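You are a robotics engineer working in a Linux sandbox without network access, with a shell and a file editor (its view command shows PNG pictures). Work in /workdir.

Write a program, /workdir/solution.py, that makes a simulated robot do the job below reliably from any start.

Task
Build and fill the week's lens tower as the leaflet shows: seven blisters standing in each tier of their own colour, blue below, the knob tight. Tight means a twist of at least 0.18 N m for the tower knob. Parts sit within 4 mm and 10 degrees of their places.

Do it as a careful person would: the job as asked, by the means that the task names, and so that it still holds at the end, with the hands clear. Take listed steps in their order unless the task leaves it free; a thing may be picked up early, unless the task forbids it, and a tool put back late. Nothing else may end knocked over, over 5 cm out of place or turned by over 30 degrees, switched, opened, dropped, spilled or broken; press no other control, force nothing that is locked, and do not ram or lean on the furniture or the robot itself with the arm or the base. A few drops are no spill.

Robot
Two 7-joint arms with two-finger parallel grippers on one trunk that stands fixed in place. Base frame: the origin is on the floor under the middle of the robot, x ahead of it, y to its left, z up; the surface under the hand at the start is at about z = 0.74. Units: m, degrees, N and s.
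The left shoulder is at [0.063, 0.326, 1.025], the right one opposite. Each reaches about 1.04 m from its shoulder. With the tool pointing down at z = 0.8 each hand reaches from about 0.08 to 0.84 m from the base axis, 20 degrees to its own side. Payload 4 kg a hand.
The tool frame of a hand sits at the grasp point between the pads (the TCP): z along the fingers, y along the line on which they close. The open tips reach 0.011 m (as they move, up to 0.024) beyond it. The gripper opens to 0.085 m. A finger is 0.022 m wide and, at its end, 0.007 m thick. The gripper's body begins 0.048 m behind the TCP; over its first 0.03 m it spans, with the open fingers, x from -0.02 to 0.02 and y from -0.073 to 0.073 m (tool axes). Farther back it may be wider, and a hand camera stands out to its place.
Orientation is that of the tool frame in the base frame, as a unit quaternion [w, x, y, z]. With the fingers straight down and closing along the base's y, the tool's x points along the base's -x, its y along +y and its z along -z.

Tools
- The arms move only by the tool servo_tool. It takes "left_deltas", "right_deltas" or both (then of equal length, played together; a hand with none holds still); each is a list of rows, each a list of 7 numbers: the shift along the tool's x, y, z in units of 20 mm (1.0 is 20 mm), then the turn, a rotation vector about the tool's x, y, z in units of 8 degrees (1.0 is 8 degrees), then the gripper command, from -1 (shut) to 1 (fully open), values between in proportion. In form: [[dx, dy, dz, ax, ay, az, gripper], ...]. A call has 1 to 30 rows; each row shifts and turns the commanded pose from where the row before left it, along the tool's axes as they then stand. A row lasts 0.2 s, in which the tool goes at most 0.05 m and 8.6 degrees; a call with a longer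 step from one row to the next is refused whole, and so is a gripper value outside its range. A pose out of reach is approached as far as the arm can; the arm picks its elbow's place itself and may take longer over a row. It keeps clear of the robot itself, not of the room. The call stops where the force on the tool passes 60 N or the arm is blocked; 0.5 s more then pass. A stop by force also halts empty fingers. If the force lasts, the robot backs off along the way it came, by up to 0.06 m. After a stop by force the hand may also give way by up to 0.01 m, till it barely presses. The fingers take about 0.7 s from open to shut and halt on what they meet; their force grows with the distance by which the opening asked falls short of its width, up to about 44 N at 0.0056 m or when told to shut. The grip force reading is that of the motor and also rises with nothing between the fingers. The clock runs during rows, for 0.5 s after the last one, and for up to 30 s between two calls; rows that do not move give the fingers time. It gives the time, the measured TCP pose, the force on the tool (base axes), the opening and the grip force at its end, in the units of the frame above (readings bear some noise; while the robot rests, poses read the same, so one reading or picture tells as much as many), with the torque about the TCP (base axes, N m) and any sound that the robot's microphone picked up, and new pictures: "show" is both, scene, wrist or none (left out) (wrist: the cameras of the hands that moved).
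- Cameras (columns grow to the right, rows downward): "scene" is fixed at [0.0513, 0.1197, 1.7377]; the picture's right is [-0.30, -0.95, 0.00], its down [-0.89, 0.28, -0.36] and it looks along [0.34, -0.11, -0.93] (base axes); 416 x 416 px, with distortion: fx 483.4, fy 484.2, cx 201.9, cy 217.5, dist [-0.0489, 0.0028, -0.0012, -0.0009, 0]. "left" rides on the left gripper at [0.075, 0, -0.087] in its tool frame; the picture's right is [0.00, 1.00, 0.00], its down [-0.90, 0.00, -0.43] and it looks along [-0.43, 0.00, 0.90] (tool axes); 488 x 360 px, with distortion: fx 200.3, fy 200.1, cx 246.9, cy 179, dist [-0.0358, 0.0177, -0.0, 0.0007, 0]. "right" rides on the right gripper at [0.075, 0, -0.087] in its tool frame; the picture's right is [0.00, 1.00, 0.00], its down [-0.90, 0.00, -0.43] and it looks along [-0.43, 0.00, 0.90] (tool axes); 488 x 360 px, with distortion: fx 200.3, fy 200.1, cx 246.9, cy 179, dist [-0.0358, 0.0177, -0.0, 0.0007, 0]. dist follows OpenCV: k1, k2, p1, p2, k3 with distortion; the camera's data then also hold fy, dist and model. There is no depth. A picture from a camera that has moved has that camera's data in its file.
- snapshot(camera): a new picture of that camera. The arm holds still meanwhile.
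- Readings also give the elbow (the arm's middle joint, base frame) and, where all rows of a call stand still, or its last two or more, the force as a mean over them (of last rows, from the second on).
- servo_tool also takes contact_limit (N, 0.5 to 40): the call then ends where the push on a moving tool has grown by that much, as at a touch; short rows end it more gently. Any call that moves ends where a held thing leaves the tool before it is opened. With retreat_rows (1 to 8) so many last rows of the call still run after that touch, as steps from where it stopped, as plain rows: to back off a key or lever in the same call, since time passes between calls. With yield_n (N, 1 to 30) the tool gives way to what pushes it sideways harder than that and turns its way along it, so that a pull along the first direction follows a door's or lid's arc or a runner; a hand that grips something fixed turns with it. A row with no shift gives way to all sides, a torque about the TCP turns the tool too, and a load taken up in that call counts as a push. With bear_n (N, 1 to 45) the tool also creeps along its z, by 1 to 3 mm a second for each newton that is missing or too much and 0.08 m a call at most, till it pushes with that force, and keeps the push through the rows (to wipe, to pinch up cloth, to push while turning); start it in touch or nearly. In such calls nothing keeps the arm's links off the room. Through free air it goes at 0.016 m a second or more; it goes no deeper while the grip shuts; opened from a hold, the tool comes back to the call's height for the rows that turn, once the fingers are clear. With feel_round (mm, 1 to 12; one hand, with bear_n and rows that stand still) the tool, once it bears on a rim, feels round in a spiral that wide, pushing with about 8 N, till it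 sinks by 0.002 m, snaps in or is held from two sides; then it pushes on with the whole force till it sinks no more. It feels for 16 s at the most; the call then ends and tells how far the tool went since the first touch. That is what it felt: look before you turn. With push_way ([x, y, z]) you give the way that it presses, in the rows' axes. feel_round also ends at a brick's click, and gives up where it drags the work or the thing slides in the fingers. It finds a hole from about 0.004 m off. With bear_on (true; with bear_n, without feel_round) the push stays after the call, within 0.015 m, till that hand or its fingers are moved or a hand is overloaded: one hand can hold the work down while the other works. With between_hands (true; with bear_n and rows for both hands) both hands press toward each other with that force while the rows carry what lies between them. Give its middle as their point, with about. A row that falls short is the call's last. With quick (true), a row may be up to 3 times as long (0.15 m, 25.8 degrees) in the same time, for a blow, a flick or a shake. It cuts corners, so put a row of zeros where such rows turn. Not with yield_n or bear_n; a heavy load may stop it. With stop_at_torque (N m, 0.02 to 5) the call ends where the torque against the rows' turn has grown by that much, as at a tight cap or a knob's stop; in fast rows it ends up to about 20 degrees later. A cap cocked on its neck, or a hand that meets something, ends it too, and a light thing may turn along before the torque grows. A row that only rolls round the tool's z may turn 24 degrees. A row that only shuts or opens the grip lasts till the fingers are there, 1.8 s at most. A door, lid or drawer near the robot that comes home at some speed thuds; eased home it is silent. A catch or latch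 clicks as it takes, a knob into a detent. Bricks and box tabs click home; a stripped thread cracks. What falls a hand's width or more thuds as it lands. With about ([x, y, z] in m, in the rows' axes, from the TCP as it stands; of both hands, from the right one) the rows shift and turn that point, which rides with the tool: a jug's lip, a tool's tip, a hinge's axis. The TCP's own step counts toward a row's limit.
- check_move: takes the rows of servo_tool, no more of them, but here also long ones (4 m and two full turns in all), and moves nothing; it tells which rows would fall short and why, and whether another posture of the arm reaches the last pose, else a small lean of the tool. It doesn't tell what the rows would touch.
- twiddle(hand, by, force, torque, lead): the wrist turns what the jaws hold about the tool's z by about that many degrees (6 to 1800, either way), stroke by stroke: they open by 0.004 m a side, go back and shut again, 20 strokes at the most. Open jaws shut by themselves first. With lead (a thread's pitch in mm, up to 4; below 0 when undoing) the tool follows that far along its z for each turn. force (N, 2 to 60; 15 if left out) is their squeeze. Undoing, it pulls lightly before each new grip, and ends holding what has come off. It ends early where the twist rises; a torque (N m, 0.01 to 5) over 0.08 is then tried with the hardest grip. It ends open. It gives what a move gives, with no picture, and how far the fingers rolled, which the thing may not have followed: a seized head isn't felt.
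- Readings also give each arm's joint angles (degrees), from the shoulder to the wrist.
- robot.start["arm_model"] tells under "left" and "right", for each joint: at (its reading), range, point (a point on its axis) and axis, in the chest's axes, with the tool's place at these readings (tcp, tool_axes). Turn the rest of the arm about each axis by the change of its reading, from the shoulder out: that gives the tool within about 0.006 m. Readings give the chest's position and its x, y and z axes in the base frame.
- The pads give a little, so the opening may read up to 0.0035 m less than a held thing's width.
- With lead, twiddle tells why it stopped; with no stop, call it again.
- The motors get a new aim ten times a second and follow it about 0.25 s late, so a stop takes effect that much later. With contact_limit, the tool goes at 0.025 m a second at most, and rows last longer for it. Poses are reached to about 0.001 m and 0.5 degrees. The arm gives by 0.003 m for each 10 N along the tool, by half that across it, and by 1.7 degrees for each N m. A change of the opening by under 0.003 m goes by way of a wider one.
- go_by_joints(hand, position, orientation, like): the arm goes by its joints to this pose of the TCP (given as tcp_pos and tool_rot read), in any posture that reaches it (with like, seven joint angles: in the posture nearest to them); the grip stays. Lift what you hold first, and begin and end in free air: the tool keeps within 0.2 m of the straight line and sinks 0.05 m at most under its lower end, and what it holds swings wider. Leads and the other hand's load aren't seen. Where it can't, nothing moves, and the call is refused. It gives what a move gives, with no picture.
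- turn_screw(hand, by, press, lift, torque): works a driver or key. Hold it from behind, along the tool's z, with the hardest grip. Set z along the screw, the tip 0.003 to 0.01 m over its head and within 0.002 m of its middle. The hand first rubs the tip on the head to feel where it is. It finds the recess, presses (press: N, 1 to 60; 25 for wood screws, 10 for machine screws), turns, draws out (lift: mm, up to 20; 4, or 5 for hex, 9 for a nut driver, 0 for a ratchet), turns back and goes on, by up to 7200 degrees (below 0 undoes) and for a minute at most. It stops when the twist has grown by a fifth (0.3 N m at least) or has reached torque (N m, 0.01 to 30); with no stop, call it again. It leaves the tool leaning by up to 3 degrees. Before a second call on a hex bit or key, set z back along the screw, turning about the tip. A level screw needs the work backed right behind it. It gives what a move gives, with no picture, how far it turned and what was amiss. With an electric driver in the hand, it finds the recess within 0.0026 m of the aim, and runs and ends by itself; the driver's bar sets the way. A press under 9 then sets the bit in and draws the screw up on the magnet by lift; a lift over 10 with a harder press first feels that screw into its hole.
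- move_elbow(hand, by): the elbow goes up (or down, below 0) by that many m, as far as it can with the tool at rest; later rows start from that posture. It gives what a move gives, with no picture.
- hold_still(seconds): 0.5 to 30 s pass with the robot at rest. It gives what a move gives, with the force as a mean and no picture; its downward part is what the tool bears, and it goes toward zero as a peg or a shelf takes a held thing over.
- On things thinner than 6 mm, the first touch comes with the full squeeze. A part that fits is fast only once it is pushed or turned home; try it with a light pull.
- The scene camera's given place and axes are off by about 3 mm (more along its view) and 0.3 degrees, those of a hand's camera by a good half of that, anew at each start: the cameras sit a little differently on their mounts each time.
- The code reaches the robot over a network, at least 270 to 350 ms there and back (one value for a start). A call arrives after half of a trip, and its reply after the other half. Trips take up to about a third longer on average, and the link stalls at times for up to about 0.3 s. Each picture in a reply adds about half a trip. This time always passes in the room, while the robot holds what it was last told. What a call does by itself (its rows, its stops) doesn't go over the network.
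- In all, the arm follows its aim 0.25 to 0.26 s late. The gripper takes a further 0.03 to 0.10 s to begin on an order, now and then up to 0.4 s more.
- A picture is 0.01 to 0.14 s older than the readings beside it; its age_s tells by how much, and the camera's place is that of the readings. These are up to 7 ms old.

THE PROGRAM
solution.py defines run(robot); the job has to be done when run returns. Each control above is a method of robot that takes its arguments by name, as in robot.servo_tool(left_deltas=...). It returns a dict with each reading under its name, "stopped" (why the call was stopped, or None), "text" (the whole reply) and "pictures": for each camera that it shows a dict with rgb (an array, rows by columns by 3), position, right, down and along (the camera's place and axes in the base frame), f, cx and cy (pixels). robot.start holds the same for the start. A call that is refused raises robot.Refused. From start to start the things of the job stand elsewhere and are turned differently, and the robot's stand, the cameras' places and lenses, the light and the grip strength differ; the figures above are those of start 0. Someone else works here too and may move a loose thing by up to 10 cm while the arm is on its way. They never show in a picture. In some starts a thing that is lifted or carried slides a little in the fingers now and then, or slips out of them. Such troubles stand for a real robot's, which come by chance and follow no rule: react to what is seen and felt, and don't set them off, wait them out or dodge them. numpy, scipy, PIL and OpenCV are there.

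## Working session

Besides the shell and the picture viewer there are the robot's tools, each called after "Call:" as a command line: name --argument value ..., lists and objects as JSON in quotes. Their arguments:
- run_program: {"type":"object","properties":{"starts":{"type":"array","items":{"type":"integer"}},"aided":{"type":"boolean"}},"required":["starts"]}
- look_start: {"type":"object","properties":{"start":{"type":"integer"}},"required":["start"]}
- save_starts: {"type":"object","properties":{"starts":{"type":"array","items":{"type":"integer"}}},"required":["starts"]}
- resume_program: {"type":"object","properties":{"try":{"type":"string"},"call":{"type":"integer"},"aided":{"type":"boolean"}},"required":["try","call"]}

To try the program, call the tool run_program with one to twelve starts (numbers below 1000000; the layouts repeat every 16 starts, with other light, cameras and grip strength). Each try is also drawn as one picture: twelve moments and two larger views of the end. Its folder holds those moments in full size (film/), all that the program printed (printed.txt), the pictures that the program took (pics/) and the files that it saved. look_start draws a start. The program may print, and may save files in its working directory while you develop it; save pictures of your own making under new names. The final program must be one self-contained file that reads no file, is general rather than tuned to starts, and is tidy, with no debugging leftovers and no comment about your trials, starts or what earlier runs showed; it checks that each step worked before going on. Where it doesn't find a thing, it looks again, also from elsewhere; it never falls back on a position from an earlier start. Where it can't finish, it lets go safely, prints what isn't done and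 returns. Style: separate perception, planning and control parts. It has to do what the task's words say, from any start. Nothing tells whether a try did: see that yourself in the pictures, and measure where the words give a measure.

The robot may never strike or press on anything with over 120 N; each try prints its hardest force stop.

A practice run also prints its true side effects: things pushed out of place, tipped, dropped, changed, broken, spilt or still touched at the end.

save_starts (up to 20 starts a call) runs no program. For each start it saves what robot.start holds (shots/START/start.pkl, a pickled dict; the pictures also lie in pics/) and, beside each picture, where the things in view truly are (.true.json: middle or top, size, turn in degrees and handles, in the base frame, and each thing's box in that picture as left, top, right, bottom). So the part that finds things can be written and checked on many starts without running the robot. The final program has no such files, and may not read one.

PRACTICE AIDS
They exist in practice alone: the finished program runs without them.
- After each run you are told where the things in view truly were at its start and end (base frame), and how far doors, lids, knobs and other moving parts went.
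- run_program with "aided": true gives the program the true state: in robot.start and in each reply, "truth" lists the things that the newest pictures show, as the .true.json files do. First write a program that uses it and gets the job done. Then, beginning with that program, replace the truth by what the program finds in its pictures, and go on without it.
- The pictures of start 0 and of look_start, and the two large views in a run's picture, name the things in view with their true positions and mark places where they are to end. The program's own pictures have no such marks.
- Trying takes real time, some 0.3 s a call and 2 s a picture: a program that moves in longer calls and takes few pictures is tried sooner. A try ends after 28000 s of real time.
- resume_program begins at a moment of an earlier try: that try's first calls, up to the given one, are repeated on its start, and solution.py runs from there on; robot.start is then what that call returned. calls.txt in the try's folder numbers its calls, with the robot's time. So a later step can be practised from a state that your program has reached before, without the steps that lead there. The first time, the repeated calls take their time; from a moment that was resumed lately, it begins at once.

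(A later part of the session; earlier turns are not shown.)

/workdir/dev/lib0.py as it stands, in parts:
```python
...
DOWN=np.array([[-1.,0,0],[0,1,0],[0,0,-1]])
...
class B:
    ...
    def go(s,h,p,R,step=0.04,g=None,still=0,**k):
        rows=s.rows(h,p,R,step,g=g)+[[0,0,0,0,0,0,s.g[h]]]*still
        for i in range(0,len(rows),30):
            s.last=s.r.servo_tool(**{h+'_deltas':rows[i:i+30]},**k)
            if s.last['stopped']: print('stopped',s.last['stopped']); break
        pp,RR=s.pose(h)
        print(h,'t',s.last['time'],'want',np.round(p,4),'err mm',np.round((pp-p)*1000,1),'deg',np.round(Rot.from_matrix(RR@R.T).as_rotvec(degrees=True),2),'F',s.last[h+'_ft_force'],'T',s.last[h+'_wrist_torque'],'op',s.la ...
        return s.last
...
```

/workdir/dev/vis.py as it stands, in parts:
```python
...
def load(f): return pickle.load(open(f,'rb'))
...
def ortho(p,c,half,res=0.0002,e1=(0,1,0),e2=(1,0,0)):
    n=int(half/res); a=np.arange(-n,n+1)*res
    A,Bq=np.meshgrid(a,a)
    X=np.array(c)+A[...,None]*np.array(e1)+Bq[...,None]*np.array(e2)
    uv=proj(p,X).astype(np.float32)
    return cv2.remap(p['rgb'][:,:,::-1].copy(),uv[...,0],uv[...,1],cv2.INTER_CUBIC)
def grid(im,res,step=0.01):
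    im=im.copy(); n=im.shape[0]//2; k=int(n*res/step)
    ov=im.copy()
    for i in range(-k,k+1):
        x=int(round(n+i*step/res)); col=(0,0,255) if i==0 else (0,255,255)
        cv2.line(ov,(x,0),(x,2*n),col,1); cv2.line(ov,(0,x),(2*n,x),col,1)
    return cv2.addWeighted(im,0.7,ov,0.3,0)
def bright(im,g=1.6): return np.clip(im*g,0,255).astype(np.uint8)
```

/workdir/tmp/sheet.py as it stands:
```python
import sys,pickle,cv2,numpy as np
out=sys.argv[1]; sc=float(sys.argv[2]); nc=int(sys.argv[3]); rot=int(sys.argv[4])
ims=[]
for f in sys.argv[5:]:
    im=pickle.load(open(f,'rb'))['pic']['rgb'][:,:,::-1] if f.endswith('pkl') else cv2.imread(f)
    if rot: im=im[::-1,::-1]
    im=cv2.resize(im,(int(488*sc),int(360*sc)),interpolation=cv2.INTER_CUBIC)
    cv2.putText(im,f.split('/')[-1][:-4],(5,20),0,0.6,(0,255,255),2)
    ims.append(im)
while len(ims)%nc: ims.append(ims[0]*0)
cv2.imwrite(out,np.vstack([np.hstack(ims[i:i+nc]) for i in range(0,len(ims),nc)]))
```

```bash
cd /workdir; cat runs/004_start0/printed.txt | cut -c1-330
```

```text
right t 1.3 want [ 0.42 -0.25  1.05] err mm [1.  2.2 1.7] deg [ 0.   -0.34  0.  ] F [0.5, 0.5, 0.4] T [0.03, -0.01, 0.0] op 0.0852 0.1 J [-38.3, 21.0, -70.0, 94.4, 20.2, 78.5, 145.6]
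time: 9.1
left_tcp_pos: [0.4496, 0.2498, 1.0498]
left_tool_rot: [-0.002, 0.001, 1.0, 0.001]
left_ft_force: [-0.3, 0.4, 0.6]
left_wrist_torque: [0.02, 0.0, -0.02]
left_opening: 0.0851
left_grasp_force: 0.0
left_joint angles: [-12.8, 15.6, -31.9, 90.2, 8.4, 76.9, 160.0]
left_elbow: [0.1678, 0.358, 1.432]
right_tcp_pos: [0.4212, -0.2477, 1.0515]
right_tool_rot: [0.001, 0.0, 1.0, 0.0]
right_ft_force: [-0.8, -0.2, 0.1]
right_wrist_torque: [0.0, 0.04, 0.01]
right_opening: 0.0852
right_grasp_force: 0.0
right_joint angles: [-38.0, 21.2, -69.8, 94.1, 20.3, 78.8, 145.5]
right_elbow: [0.1741, -0.4287, 1.4188]
chest position: [-0.0002, -0.0001, 1.0248]
chest axes: [[1.0, 0.0, 0.0], [0.0, 1.0, 0.0], [0.0, 0.0, 1.0]]
left t 10.9 want [0.4  0.2  0.95] err mm [ 0.3 -0.9 -2.5] deg [ 0.11 -0.23  0.  ] F [-0.7, 0.6, -0.7] T [0.03, -0.02, 0.0] op 0.0851 0.0 J [-5.3, 17.4, -33.2, 108.9, 11.5, 56.8, 147.0]
  hold 12.3 [0.4002, 0.1992, 0.9471] [0.002, 0.0, 1.0, 0.0] [0.2, 0.5, 0.2]
  hold 13.6 [0.4002, 0.1992, 0.9471] [0.002, 0.0, 1.0, 0.0] [1.6, 0.4, 0.0]
  hold 15.0 [0.4002, 0.1992, 0.9471] [0.002, 0.0, 1.0, 0.0] [1.0, 0.8, 0.1]
  zero 16.1 [0.4002, 0.1992, 0.9471] [0.002, 0.0, 1.0, 0.0] [-0.5, -1.2, 0.6]
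  zero 17.2 [0.4002, 0.1992, 0.9471] [0.002, 0.0, 1.0, 0.0] [0.9, 0.1, -0.4]
  zero 18.3 [0.4002, 0.1992, 0.9471] [0.002, 0.0, 1.0, 0.0] [-0.2, 0.7, -0.6]
left t 19.8 want [0.4  0.2  0.95] err mm [0.7 0.2 0.8] deg [ 0.   -0.23  0.  ] F [0.3, 0.0, -0.6] T [-0.01, 0.0, 0.05] op 0.0851 0.0 J [-5.7, 17.1, -33.3, 108.6, 11.1, 57.3, 147.6]
left t 21.3 want [0.4  0.2  0.95] err mm [ 0.5 -0.3  1. ] deg [0.11 0.34 0.  ] F [0.1, -0.6, -0.1] T [-0.01, 0.0, -0.01] op 0.0851 0.0 J [-5.5, 17.4, -33.3, 108.1, 11.1, 58.0, 147.5]
left t 22.9 want [0.4  0.2  0.95] err mm [-0.5  0.2  1.3] deg [ 0.   -0.23  0.  ] F [0.0, -0.1, -0.5] T [-0.06, -0.01, 0.0] op 0.0851 0.0 J [-5.7, 16.9, -33.4, 108.8, 11.0, 57.3, 147.5]
  0.3mm 23.9 [0.3995, 0.2002, 0.9513] [0.002, 0.0, 1.0, 0.0]
  0.3mm 25.0 [0.3995, 0.2002, 0.9513] [0.002, 0.0, 1.0, 0.0]
  0.3mm 26.1 [0.3998, 0.2009, 0.9512] [0.002, 0.0, 1.0, 0.0]
  0.3mm 27.1 [0.3998, 0.2008, 0.9512] [0.002, 0.0, 1.0, 0.0]
  0.3mm 28.2 [0.3986, 0.2001, 0.951] [0.002, 0.001, 1.0, 0.0]
  0.3mm 29.2 [0.3991, 0.2005, 0.9509] [0.002, 0.0, 1.0, 0.0]
dict_keys(['stopped', 'text', 'taken', 'truth', 'pictures'])
[ 0.07565019 -0.0006     -0.0876033 ]
left t 31.6 want [0.5 0.1 1. ] err mm [-1.6  1.4 -0.3] deg [0.11 0.11 0.11] F [-0.1, -0.2, -0.5] T [0.02, -0.01, 0.0] op 0.0851 0.1 J [8.4, 31.0, -32.0, 78.2, 16.4, 75.4, 139.1]
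  hold 33.0 [0.4981, 0.1018, 0.9999] [0.001, 0.0, 1.0, -0.001] [-0.8, -0.4, 0.0]
  hold 34.4 [0.4981, 0.1018, 0.9998] [0.001, 0.0, 1.0, 0.0] [0.3, -1.2, 0.0]
  hold 35.8 [0.4981, 0.1018, 0.9998] [0.001, 0.0, 1.0, -0.001] [0.0, 0.8, 0.1]
  zero 36.8 [0.4981, 0.1018, 0.9998] [0.001, 0.0, 1.0, -0.001] [-1.1, -0.2, 0.2]
  zero 37.9 [0.4981, 0.1018, 0.9998] [0.001, 0.0, 1.0, -0.001] [-0.1, 0.2, -0.6]
  zero 38.9 [0.4981, 0.1018, 0.9998] [0.001, 0.0, 1.0, 0.0] [-0.3, -0.4, -0.8]
left t 40.4 want [0.5 0.1 1. ] err mm [ 0.8 -1.2  0.1] deg [ 0.   -0.11  0.  ] F [0.0, 0.8, 0.3] T [-0.03, -0.01, -0.02] op 0.0851 0.0 J [8.7, 31.3, -32.0, 77.7, 16.5, 75.5, 139.0]
left t 41.9 want [0.5 0.1 1. ] err mm [-0.1  0.  -0.7] deg [-0.23  0.34  0.  ] F [-0.1, 0.7, -0.3] T [0.0, -0.02, 0.01] op 0.0851 0.1 J [8.3, 31.4, -32.1, 77.8, 16.2, 75.5, 139.3]
left t 43.4 want [0.5 0.1 1. ] err mm [ 0.8 -0.4  0.4] deg [-0.23  0.34  0.  ] F [0.0, 0.1, -1.0] T [-0.01, 0.03, -0.01] op 0.0851 0.1 J [8.3, 31.5, -32.1, 77.5, 16.2, 75.8, 139.4]
  0.3mm 44.5 [0.5021, 0.1004, 1.0002] [-0.003, 0.0, 1.0, -0.002]
  0.3mm 45.6 [0.5021, 0.1003, 1.0002] [-0.003, 0.0, 1.0, -0.002]
  0.3mm 46.6 [0.5021, 0.1003, 1.0002] [-0.003, 0.0, 1.0, -0.002]
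  0.3mm 47.7 [0.5021, 0.1003, 1.0002] [-0.003, 0.0, 1.0, -0.002]
  0.3mm 48.7 [0.5021, 0.1003, 1.0002] [-0.003, 0.0, 1.0, -0.002]
  0.3mm 49.8 [0.5016, 0.0994, 1.0005] [-0.003, 0.0, 1.0, -0.002]
dict_keys(['stopped', 'text', 'taken', 'truth', 'pictures'])
[ 0.07552664 -0.00095109 -0.08754532]
  40mm 51.8 [-0.0003  0.0393 -0.0006]
  40mm 52.8 [-0.0004  0.0789 -0.0008]
  40mm 54.0 [ 0.0009  0.1197 -0.0006]
  hold [ 0.0009  0.1195 -0.0004]
left t 60.8 want [0.4 0.1 1. ] err mm [-2.   1.3  2.6] deg [-0.16 -0.16 -0.08] F [0.0, 0.3, -0.5] T [-0.05, 0.01, 0.03] op 0.0851 0.1 J [19.8, 17.0, -18.5, 95.6, 5.7, 68.0, 50.4]
left t 62.5 want [0.4 0.1 1. ] err mm [ 0.1  0.8 -0.6] deg [-0.08  0.24 -0.16] F [-0.1, -0.1, -0.4] T [0.0, 0.0, 0.0] op 0.0851 0.0 J [19.8, 17.8, -18.4, 95.2, 5.8, 68.1, 50.6]
right t 66.9 want [0.4    0.0508 1.0602] err mm [-2.7 -1.3 -3.1] deg [ 0.09  0.4  -0.32] F [0.3, -0.5, -0.9] T [0.0, 0.0, -0.02] op 0.0852 0.0 J [-28.2, 77.7, -110.0, 116.7, 73.8, 37.3, 175.0]
right t 68.6 want [0.4    0.0508 1.0602] err mm [ 0.2 -0.1  0.2] deg [ 0.09 -0.09  0.14] F [-2.0, -1.2, -2.3] T [0.11, -0.02, -0.1] op 0.0852 0.0 J [-27.0, 79.7, -112.4, 115.8, 75.0, 40.6, 175.2]
left grip 1 op 0.0851 0.1 F [1.7, 1.6, 1.8]
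[0.4004, 0.1019, 0.9996]
left grip 0 op 0.0427 0.1 F [0.3, 0.3, 2.0]
[0.4006, 0.1017, 0.9995]
left grip -0.3 op 0.03 0.0 F [0.2, 2.0, 1.7]
[0.4007, 0.1018, 0.9999]
left grip -0.6 op 0.0165 0.0 F [0.5, 2.6, 2.1]
[0.4013, 0.1012, 0.9994]
left grip -1 op 0.0 34.7 F [-0.1, 1.6, 1.8]
[0.4015, 0.1013, 0.9994]
left grip -0.45 op 0.0229 0.1 F [1.0, 0.7, 2.3]
left t 85.9 want [0.376 0.165 1.   ] err mm [ 1.  -1.5  0.7] deg [ 0.46 -0.23 -0.23] F [-0.3, -0.3, -0.7] T [0.05, -0.01, -0.01] op 0.0229 0.1 J [-0.5, 12.6, -34.5, 103.5, 8.4, 66.4, 143.5]
left t 88.1 want [0.376  0.1622 0.85  ] err mm [-1.7  2.2 -0.2] deg [ 0.11  0.   -0.23] F [-0.4, 0.0, -0.3] T [0.05, -0.02, -0.01] op 0.0229 0.2 J [7.4, 26.3, -26.9, 119.1, 18.8, 38.7, 133.4]
left t 89.7 want [0.376  0.1622 0.85  ] err mm [ 0.1 -1.  -0.1] deg [0.11 0.   0.46] F [0.4, 0.5, -0.4] T [-0.02, 0.01, 0.0] op 0.0229 0.0 J [7.9, 26.5, -26.7, 118.5, 18.8, 39.0, 132.7]
left t 92.5 want [0.376  0.1622 0.806 ] err mm [ 0.  -0.9 -0.6] deg [ 0.11  0.   -0.23] F [-1.1, -0.4, 0.3] T [0.01, 0.02, 0.04] op 0.0229 0.1 J [11.0, 32.1, -23.0, 121.1, 23.7, 31.2, 128.8]
left grip -1 op 0.0024 37.8 F [-1.0, 0.6, 0.5]
[{'name': 'tower foot', 'centre': [0.471, 0.05, 0.829], 'size': [0.148, 0.148, 0.162], 'yaw': -90.0, 'tilt': 0, 'foot_top_z': [0.748, 0.91]}, {'name': 'blue tier', 'centre': [0.494, 0.257, 0.765], 'size': [0.118, 0.118, 0.034], 'yaw': -38.0, 'tilt': 0, 'foot_top_z': [0.748, 0.782]}, {'name': 'spacer ring', 'centre': [0.247, 0.34
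left t 97.3 want [0.376  0.1622 0.86  ] err mm [1.4 0.7 0.5] deg [ 0.    0.   -0.11] F [-0.2, -0.7, 0.0] T [-0.02, -0.02, -0.02] op 0.0024 38.0 J [6.0, 25.5, -28.7, 117.7, 18.4, 41.1, 133.8]
[{'name': 'tower foot', 'centre': [0.471, 0.05, 0.829], 'size': [0.148, 0.148, 0.162], 'yaw': -90.0, 'tilt': 0, 'foot_top_z': [0.748, 0.91]}, {'name': 'blue tier', 'centre': [0.494, 0.257, 0.765], 'size': [0.118, 0.118, 0.034], 'yaw': -38.0, 'tilt': 0, 'foot_top_z': [0.748, 0.782]}, {'name': 'spacer ring', 'centre': [0.247, 0.34
left t 100.1 want [0.4  0.1  1.02] err mm [ 2.1 -1.   0.5] deg [ 0.    0.   -0.11] F [0.0, 0.3, -0.5] T [0.04, 0.02, 0.03] op 0.0024 38.0 J [8.6, 19.2, -34.5, 91.8, 11.3, 72.5, 135.0]
left t 101.8 want [0.4  0.08 1.02] err mm [-1.1 -0.3  0.1] deg [ 0.    0.   -0.11] F [0.4, -0.2, 1.5] T [0.0, -0.01, 0.03] op 0.0024 38.0 J [11.5, 20.5, -34.8, 90.2, 12.1, 73.1, 132.0]
[{'name': 'blue lens blister', 'centre': [0.398, 0.082, 0.989], 'size': [0.028, 0.008, 0.046], 'yaw': 0.0, 'tilt': 0, 'foot_top_z': [0.966, 1.012]}]
left t 106.9 want [0.4  0.08 1.02] err mm [-7.1  0.5  1.5] deg [-0.99 -2.42 -2.59] F [-14.6, 2.6, 4.2] T [-0.65, -1.49, -1.36] op 0.0024 38.2 J [23.2, 15.5, -18.0, 93.9, 5.9, 68.9, 51.0]
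[{'name': 'blue lens blister', 'centre': [0.391, 0.08, 0.991], 'size': [0.028, 0.008, 0.046], 'yaw': 86.0, 'tilt': 3, 'foot_top_z': [0.967, 1.014]}]
stopped stopped in row 9 (left hand): the arm was blocked (hand on the other arm); the commanded pose is now the measured one
left t 110.8 want [0.4  0.08 1.02] err mm [-19.8   4.3   9.3] deg [  6.92  -7.14 -65.04] F [2.5, 2.1, 0.7] T [-0.27, 0.09, 0.08] op 0.0024 38.3 J [32.7, 10.9, -12.6, 98.6, 11.2, 65.8, 17.8]
[{'name': 'blue lens blister', 'centre': [0.383, 0.083, 0.999], 'size': [0.028, 0.008, 0.046], 'yaw': 113.0, 'tilt': 10, 'foot_top_z': [0.975, 1.022]}]
```

```bash
cd /workdir; python3 tmp/sheet.py tmp/a.png 1.2 3 0 runs/004_start0/v0[3579].pkl runs/004_start0/v1[1-8].pkl
```

```text
(no output)
```

View /workdir/tmp/a.png

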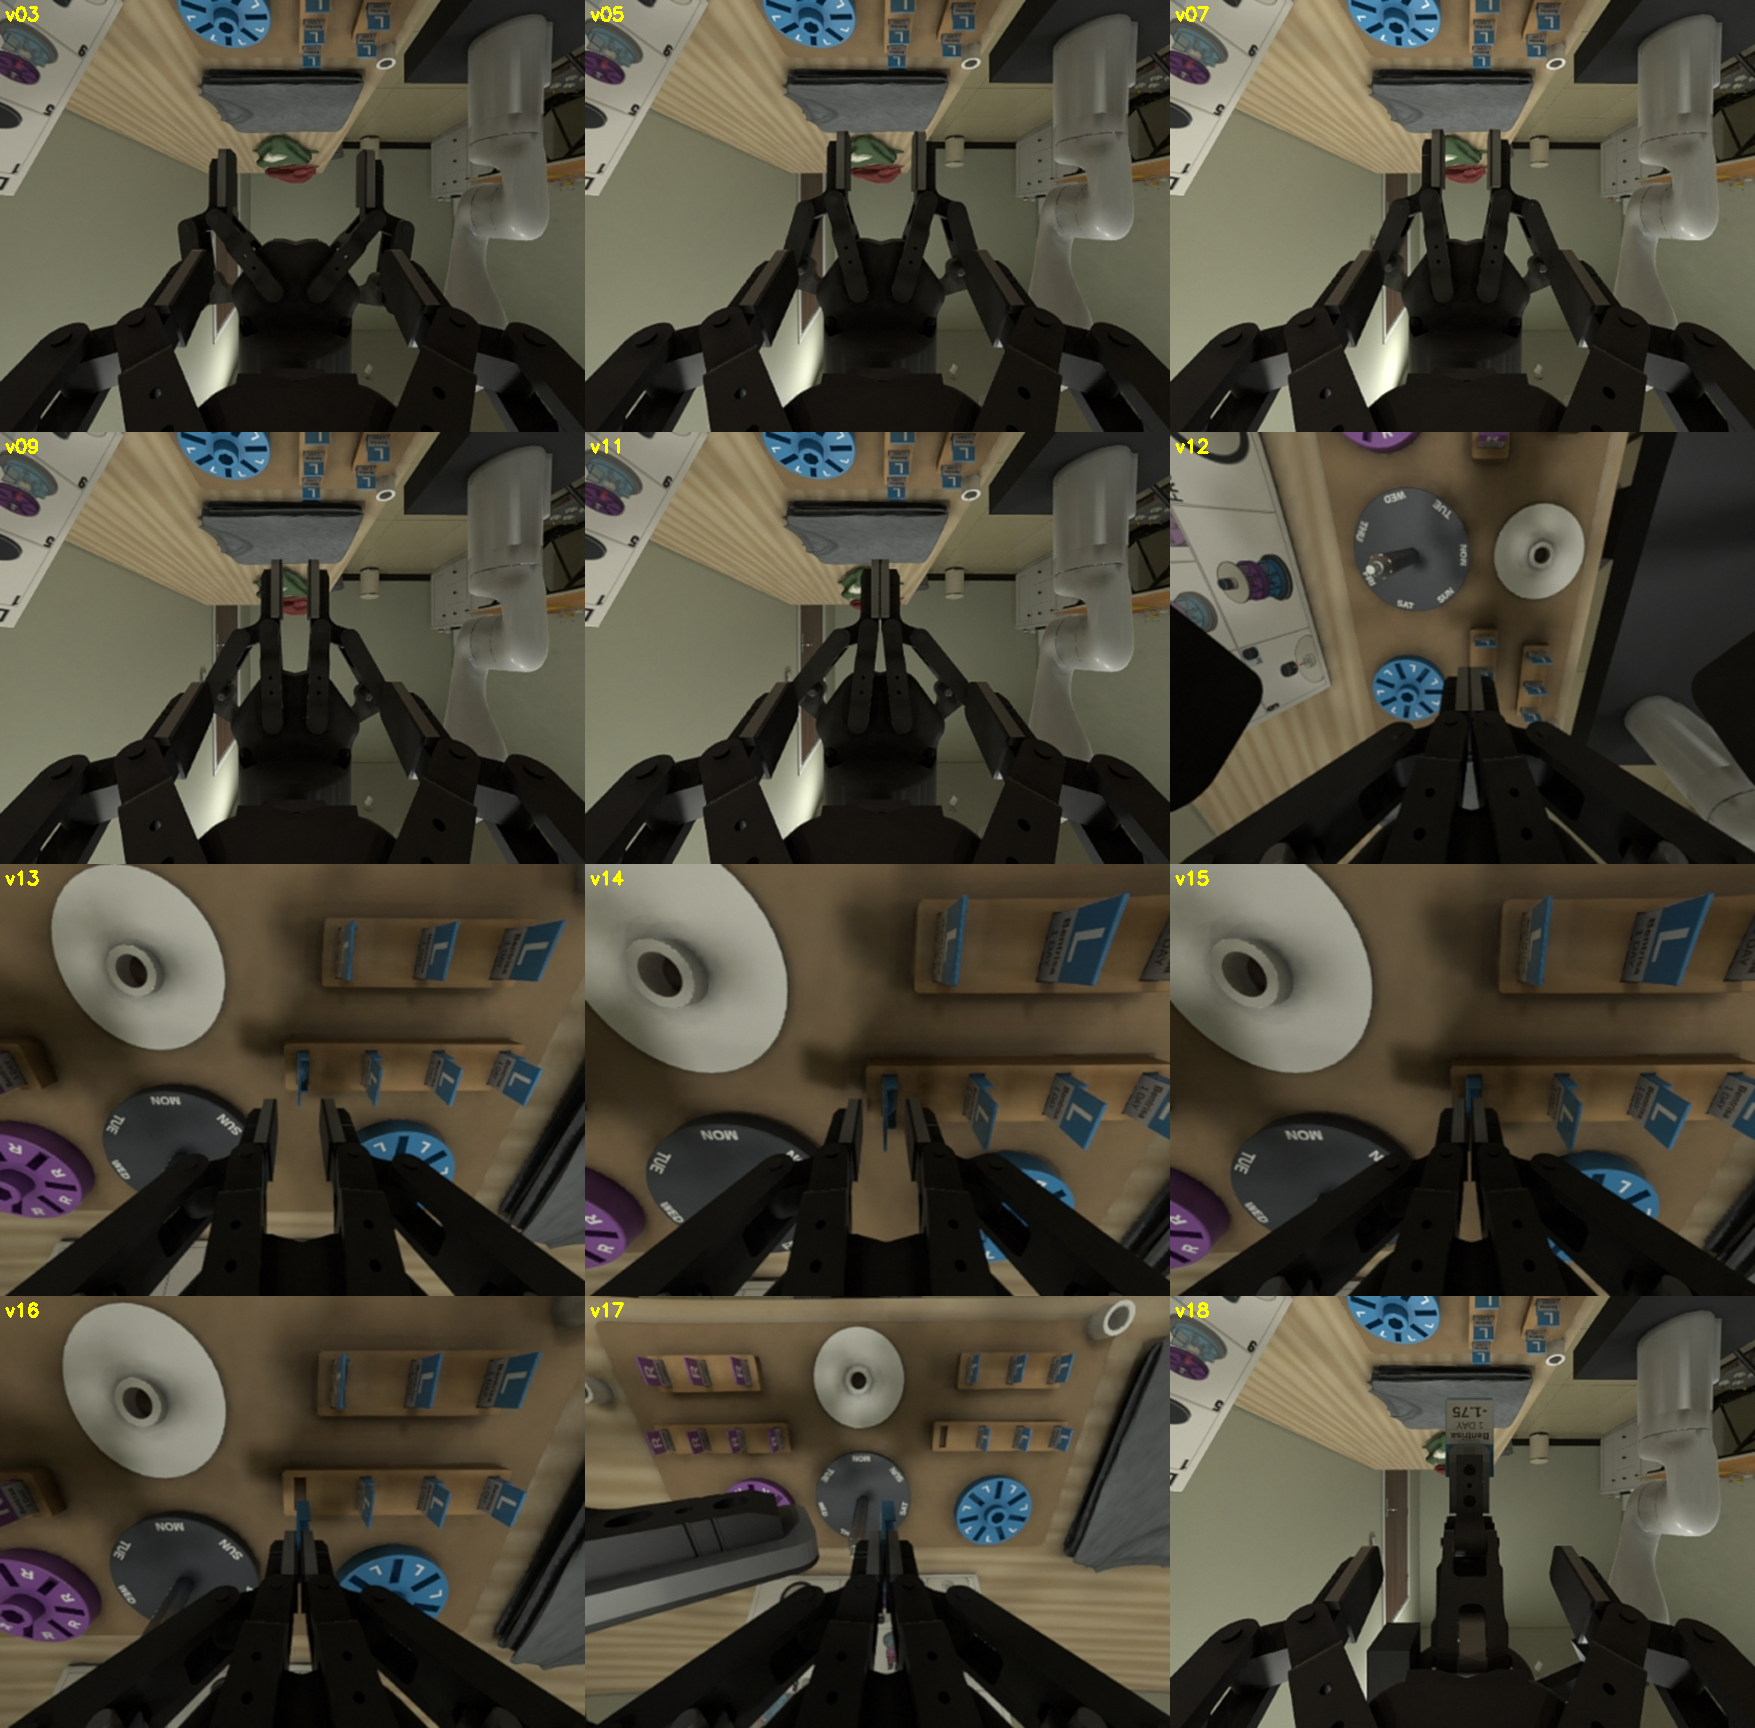

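```bash
cd /workdir; cat > tmp/t2.py <<'E'
import sys; sys.path.insert(0,'dev')
from vis import *
L=lambda i: load(f'runs/004_start0/v{i:02d}.pkl')
ims=[]
for i in (3,7,11):
    p=L(i)['pic']; t=np.array(L(i+1)['tcp'])
    ims.append(grid(bright(ortho(p,t+[0,-0.011,0.03],0.07,0.00025,(1,0,0),(0,0,-1)),3),0.00025))
t=np.array(L(17)['tcp']); print(t)
ims.append(grid(bright(ortho(L(18)['pic'],t+[0,-0.001,0.0],0.07,0.00025,(1,0,0),(0,0,-1)),2),0.00025))
t=np.array(L(19)['tcp']); print(t)
ims.append(grid(bright(ortho(L(20)['pic'],t+[0,-0.014,0.0],0.07,0.00025,(1,0,0),(0,0,-1)),2),0.00025))
im=L(16)['pic']['rgb'][:,:,::-1][140:240,200:300]
ims.append(cv2.resize(bright(im,2),ims[0].shape[:2],interpolation=cv2.INTER_CUBIC))
cv2.imwrite('tmp/a.png',np.vstack([np.hstack(ims[:3]),np.hstack(ims[3:])]))
ims=[]
for f,(u,v),h in [('003_start0/v13.pkl',(90,165),45),('003_start0/v11.pkl',(135,80),45),('003_start0/v07.pkl',(238,83),30),('003_start0/v08.pkl',(250,165),45),('003_start0/v01.pkl',(55,120),50),('003_start0/v06.pkl',(285,115),50)]:
    im=load('runs/'+f)['pic']['rgb'][:,:,::-1][v-h:v+h,u-h:u+h]
    ims.append(cv2.resize(bright(im,2 if len(ims)<4 else 1.5),(560,560),interpolation=cv2.INTER_CUBIC))
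ims[4]=ims[4][::-1,::-1];ims[5]=ims[5][::-1,::-1]
cv2.imwrite('tmp/b.png',np.vstack([np.hstack(ims[:3]),np.hstack(ims[3:])]))
E
python3 tmp/t2.py
```

```text
[0.3989 0.0797 1.0201]
[0.3929 0.0805 1.0215]
```

View /workdir/tmp/a.png

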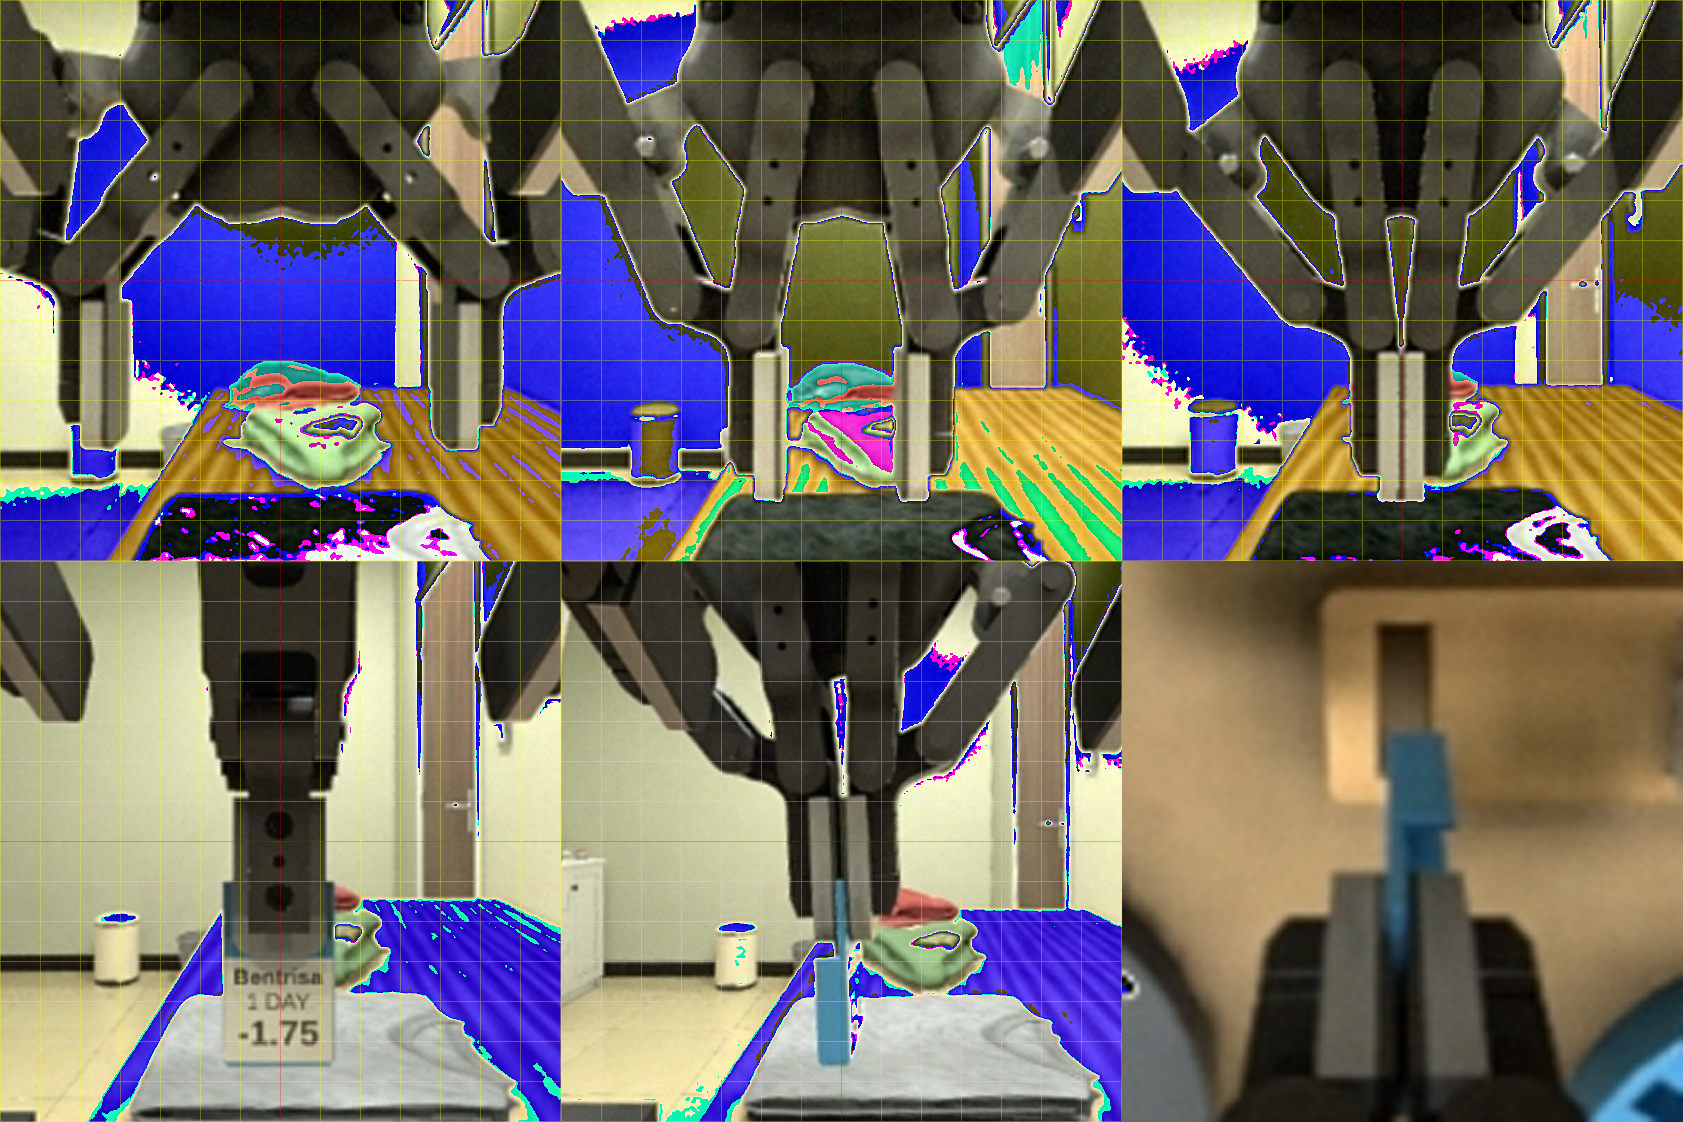

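View /workdir/tmp/b.png

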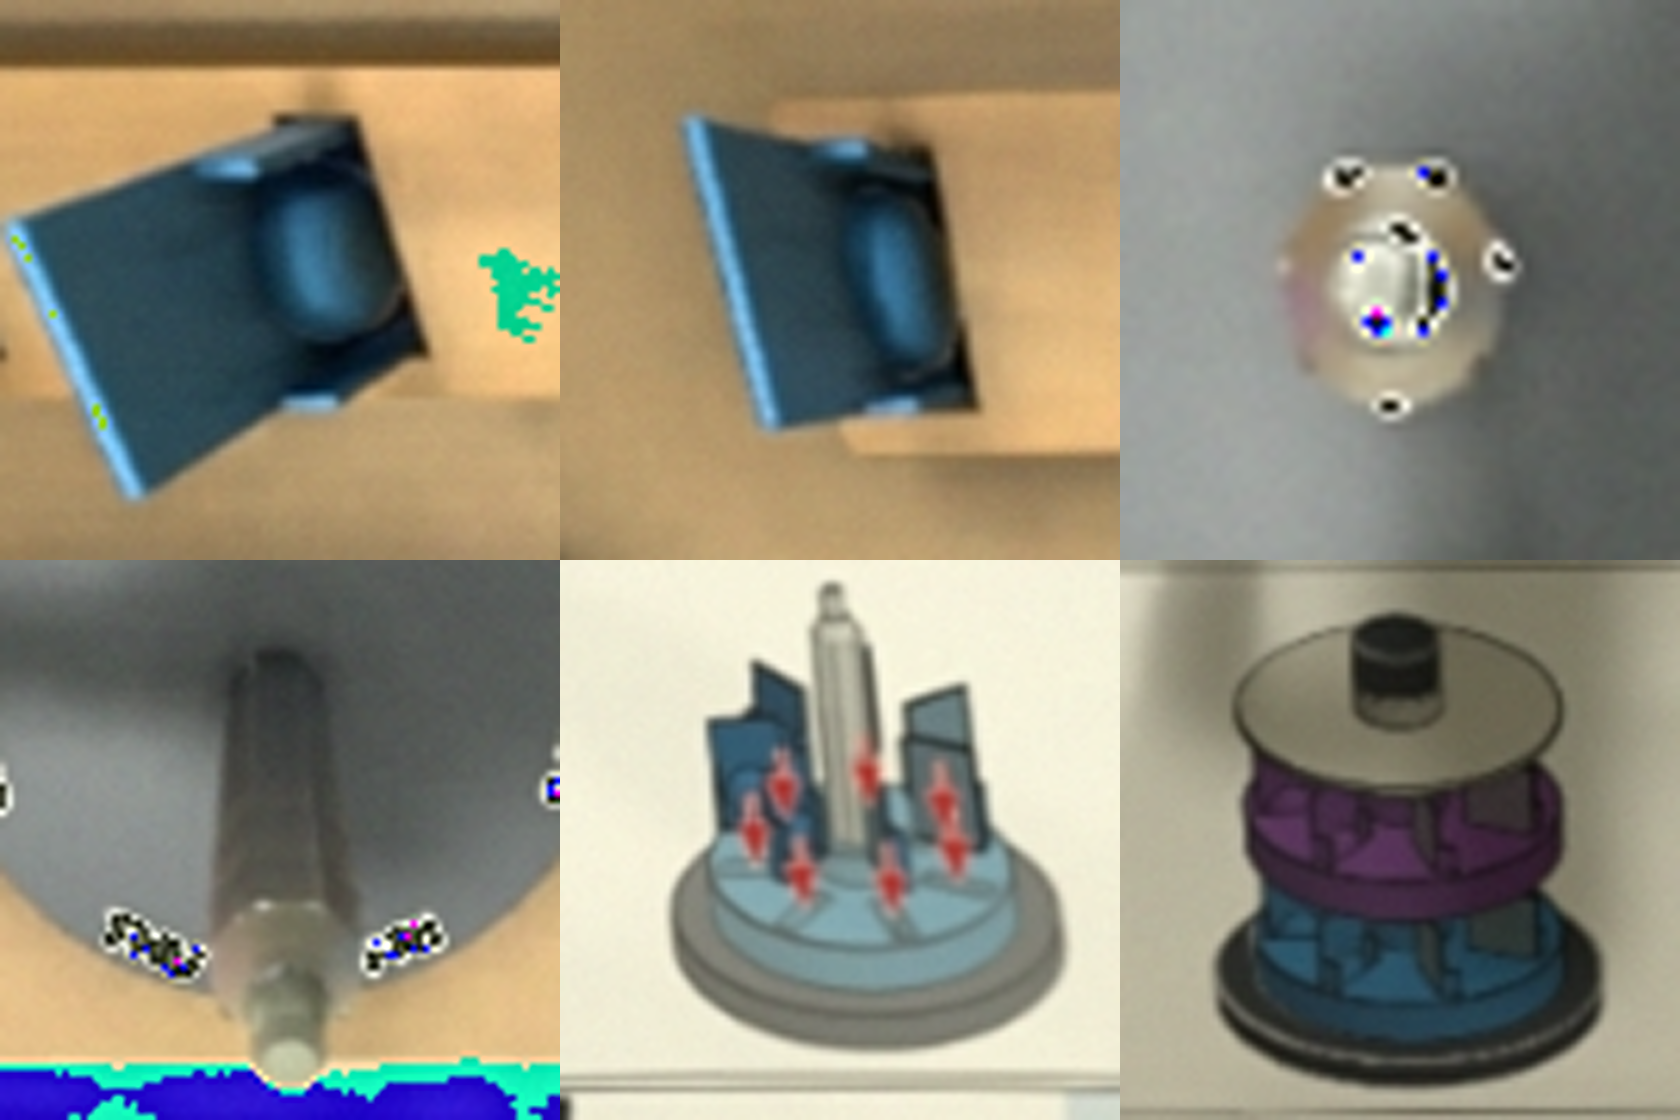

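```bash
cd /workdir; sed -i 's/np.clip(im\*g,0,255)/np.clip(im*float(g),0,255)/' dev/vis.py; cat > dev/e3.py <<'E'
def run(robot):
    b=B(robot); rng=np.random.default_rng(1); log=[]
    b.go('right',[0.42,-0.3,1.05],DOWN)
    b.go('left',[0.42,0.1,0.96],DOWN)
    def mv(tag,rows,**k):
        rows=[[*(np.array(d)@DOWN/20),0,0,0,1] for d in rows]
        r=robot.servo_tool(left_deltas=[[float(x) for x in q] for q in rows],**k)
        log.append((tag,np.sum([np.array(q[:3])@DOWN*20 for q in rows],0),r['time'],r['left_tcp_pos'],r['left_tool_rot'],r['left_joint angles'],r['left_ft_force']))
    mv('init',[[0,0,0]])
    for ax in range(3):
        e=np.eye(3)[ax]
        for s in (1,-1):
            for i in range(8): mv(f'ax{ax}',[e*0.5*s])
    for i in range(16): mv('rnd',[rng.normal(0,1,3)])
    for i in range(4):
        mv('up',[[0,0,10]]*2); mv('down',[[0,0,-10]]*2)
    for i in range(4):
        mv('up',[[0,0,10]]*2); mv('downc',[[0,0,-10]]*2,contact_limit=5)
    for i in range(4):
        mv('up',[[0,0,10]]*2); mv('downslow',[[0,0,-3]]*6+[[0,0,-1]]*2)
    mv('up',[[0,0,10]]*2)
    for i in range(10): mv('d2',[[0,0,-2]])
    pickle.dump(log,open('log.pkl','wb'))
E
cat dev/lib0.py dev/e3.py > solution.py
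```

```text
(no output)
```

Call:
run_program --starts '[1,3]'

```text
start 1: the program ran to its end; ended at 122 s after 102 calls; force stops 0; side effects: none; picture: runs/005_start1/film.png
truly, at the start (base frame, m): tower foot middle [0.471, 0.05, 0.829], turned -90.0 degrees; blue tier middle [0.496, 0.218, 0.765], turned -90.0 degrees; spacer ring middle [0.531, 0.33, 0.761], turned -90.0 degrees; blue lens blister middle [0.376, 0.165, 0.775], turned 0.0 degrees; blue lens blister middle [0.376, 0.217, 0.775], turned 0.0 degrees; blue lens blister middle [0.376, 0.269, 0.775], turned 0.0 degrees; blue lens blister middle [0.376, 0.321, 0.775], turned 0.0 degrees; blue lens blister middle [0.296, 0.191, 0.775], turned 0.0 degrees; blue lens blister middle [0.296, 0.243, 0.775], turned 0.0 degrees; blue lens blister middle [0.296, 0.295, 0.775], turned 0.0 degrees; purple tier middle [0.474, -0.131, 0.765], turned -95.0 degrees; spacer ring middle [0.473, -0.261, 0.761], turned -20.0 degrees; purple lens blister middle [0.376, -0.065, 0.775], turned 180.0 degrees; purple lens blister middle [0.376, -0.117, 0.775], turned 180.0 degrees; purple lens blister middle [0.376, -0.169, 0.775], turned 180.0 degrees; purple lens blister middle [0.376, -0.221, 0.775], turned 180.0 degrees
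truly, at the end (base frame, m): tower foot middle [0.471, 0.05, 0.829], turned -90.0 degrees; blue tier middle [0.496, 0.218, 0.765], turned -90.0 degrees; spacer ring middle [0.531, 0.33, 0.761], turned -90.0 degrees; blue lens blister middle [0.376, 0.165, 0.775], turned 0.0 degrees; blue lens blister middle [0.376, 0.217, 0.775], turned 0.0 degrees; blue lens blister middle [0.376, 0.269, 0.775], turned 0.0 degrees; blue lens blister middle [0.376, 0.321, 0.775], turned 0.0 degrees; blue lens blister middle [0.296, 0.191, 0.775], turned 0.0 degrees; blue lens blister middle [0.296, 0.243, 0.775], turned 0.0 degrees; blue lens blister middle [0.296, 0.295, 0.775], turned 0.0 degrees; purple tier middle [0.474, -0.131, 0.765], turned -95.0 degrees; spacer ring middle [0.473, -0.261, 0.761], turned -20.0 degrees; purple lens blister middle [0.376, -0.065, 0.775], turned 180.0 degrees; purple lens blister middle [0.376, -0.117, 0.775], turned 180.0 degrees; purple lens blister middle [0.376, -0.169, 0.775], turned 180.0 degrees; purple lens blister middle [0.376, -0.221, 0.775], turned 180.0 degrees
right t 1.9 want [ 0.42 -0.3   1.05] err mm [-1.8 -1.8 -0.3] deg [0.11 0.   0.  ] F [-0.6, -0.2, 0.3] T [-0.01, -0.02, -0.02] op 0.0853 0.1 J [-16.6, 9.0, -24.4, 97.0, 3.7, 74.8, 171.5]
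left t 4.4 want [0.42 0.1  0.96] err mm [-1.6  1.2 -1.2] deg [0. 0. 0.] F [0.1, 0.8, 1.2] T [-0.02, 0.01, -0.01] op 0.0852 0.0 J [6.7, 25.2, -36.7, 96.8, 16.5, 63.5, 131.7]

start 3: the program ran to its end; ended at 124 s after 102 calls; force stops 0; side effects: none; picture: runs/005_start3/film.png
truly, at the start (base frame, m): tower foot middle [0.471, 0.0, 0.829], turned -90.0 degrees; blue tier middle [0.518, 0.165, 0.765], turned 83.0 degrees; spacer ring middle [0.462, 0.297, 0.761], turned -177.0 degrees; blue lens blister middle [0.376, 0.115, 0.775], turned 0.0 degrees; blue lens blister middle [0.376, 0.167, 0.775], turned 0.0 degrees; blue lens blister middle [0.376, 0.219, 0.775], turned 0.0 degrees; blue lens blister middle [0.376, 0.271, 0.775], turned 0.0 degrees; blue lens blister middle [0.296, 0.141, 0.775], turned 0.0 degrees; blue lens blister middle [0.296, 0.193, 0.775], turned 0.0 degrees; blue lens blister middle [0.296, 0.245, 0.775], turned 0.0 degrees; purple tier middle [0.496, -0.168, 0.765], turned -90.0 degrees; spacer ring middle [0.25, -0.307, 0.761], turned 158.0 degrees; purple lens blister middle [0.376, -0.115, 0.775], turned -180.0 degrees; purple lens blister middle [0.376, -0.167, 0.775], turned -180.0 degrees; purple lens blister middle [0.376, -0.219, 0.775], turned -180.0 degrees; purple lens blister middle [0.376, -0.271, 0.775], turned -180.0 degrees
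truly, at the end (base frame, m): tower foot middle [0.471, 0.0, 0.829], turned -90.0 degrees; blue tier middle [0.518, 0.165, 0.765], turned 83.0 degrees; spacer ring middle [0.462, 0.297, 0.761], turned -177.0 degrees; blue lens blister middle [0.376, 0.115, 0.775], turned 0.0 degrees; blue lens blister middle [0.376, 0.167, 0.775], turned 0.0 degrees; blue lens blister middle [0.376, 0.219, 0.775], turned 0.0 degrees; blue lens blister middle [0.376, 0.271, 0.775], turned 0.0 degrees; blue lens blister middle [0.296, 0.141, 0.775], turned 0.0 degrees; blue lens blister middle [0.296, 0.193, 0.775], turned 0.0 degrees; blue lens blister middle [0.296, 0.245, 0.775], turned 0.0 degrees; purple tier middle [0.496, -0.168, 0.765], turned -90.0 degrees; spacer ring middle [0.25, -0.307, 0.761], turned 158.0 degrees; purple lens blister middle [0.376, -0.115, 0.775], turned -180.0 degrees; purple lens blister middle [0.376, -0.167, 0.775], turned -180.0 degrees; purple lens blister middle [0.376, -0.219, 0.775], turned -180.0 degrees; purple lens blister middle [0.376, -0.271, 0.775], turned -180.0 degrees
right t 1.5 want [ 0.42 -0.3   1.05] err mm [-0.5 -0.5  4.1] deg [ 0.11 -0.34  0.11] F [0.1, -0.3, 0.4] T [0.01, -0.02, 0.01] op 0.0852 0.0 J [-45.0, 16.3, -63.4, 95.5, 14.9, 77.2, 159.3]
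left t 3.4 want [0.42 0.1  0.96] err mm [ 1.3 -2.4  0.3] deg [0.23 0.11 0.  ] F [0.2, -0.5, 0.3] T [0.01, 0.01, 0.03] op 0.0851 0.1 J [10.4, 24.7, -31.7, 95.8, 14.3, 63.7, 133.7]
```

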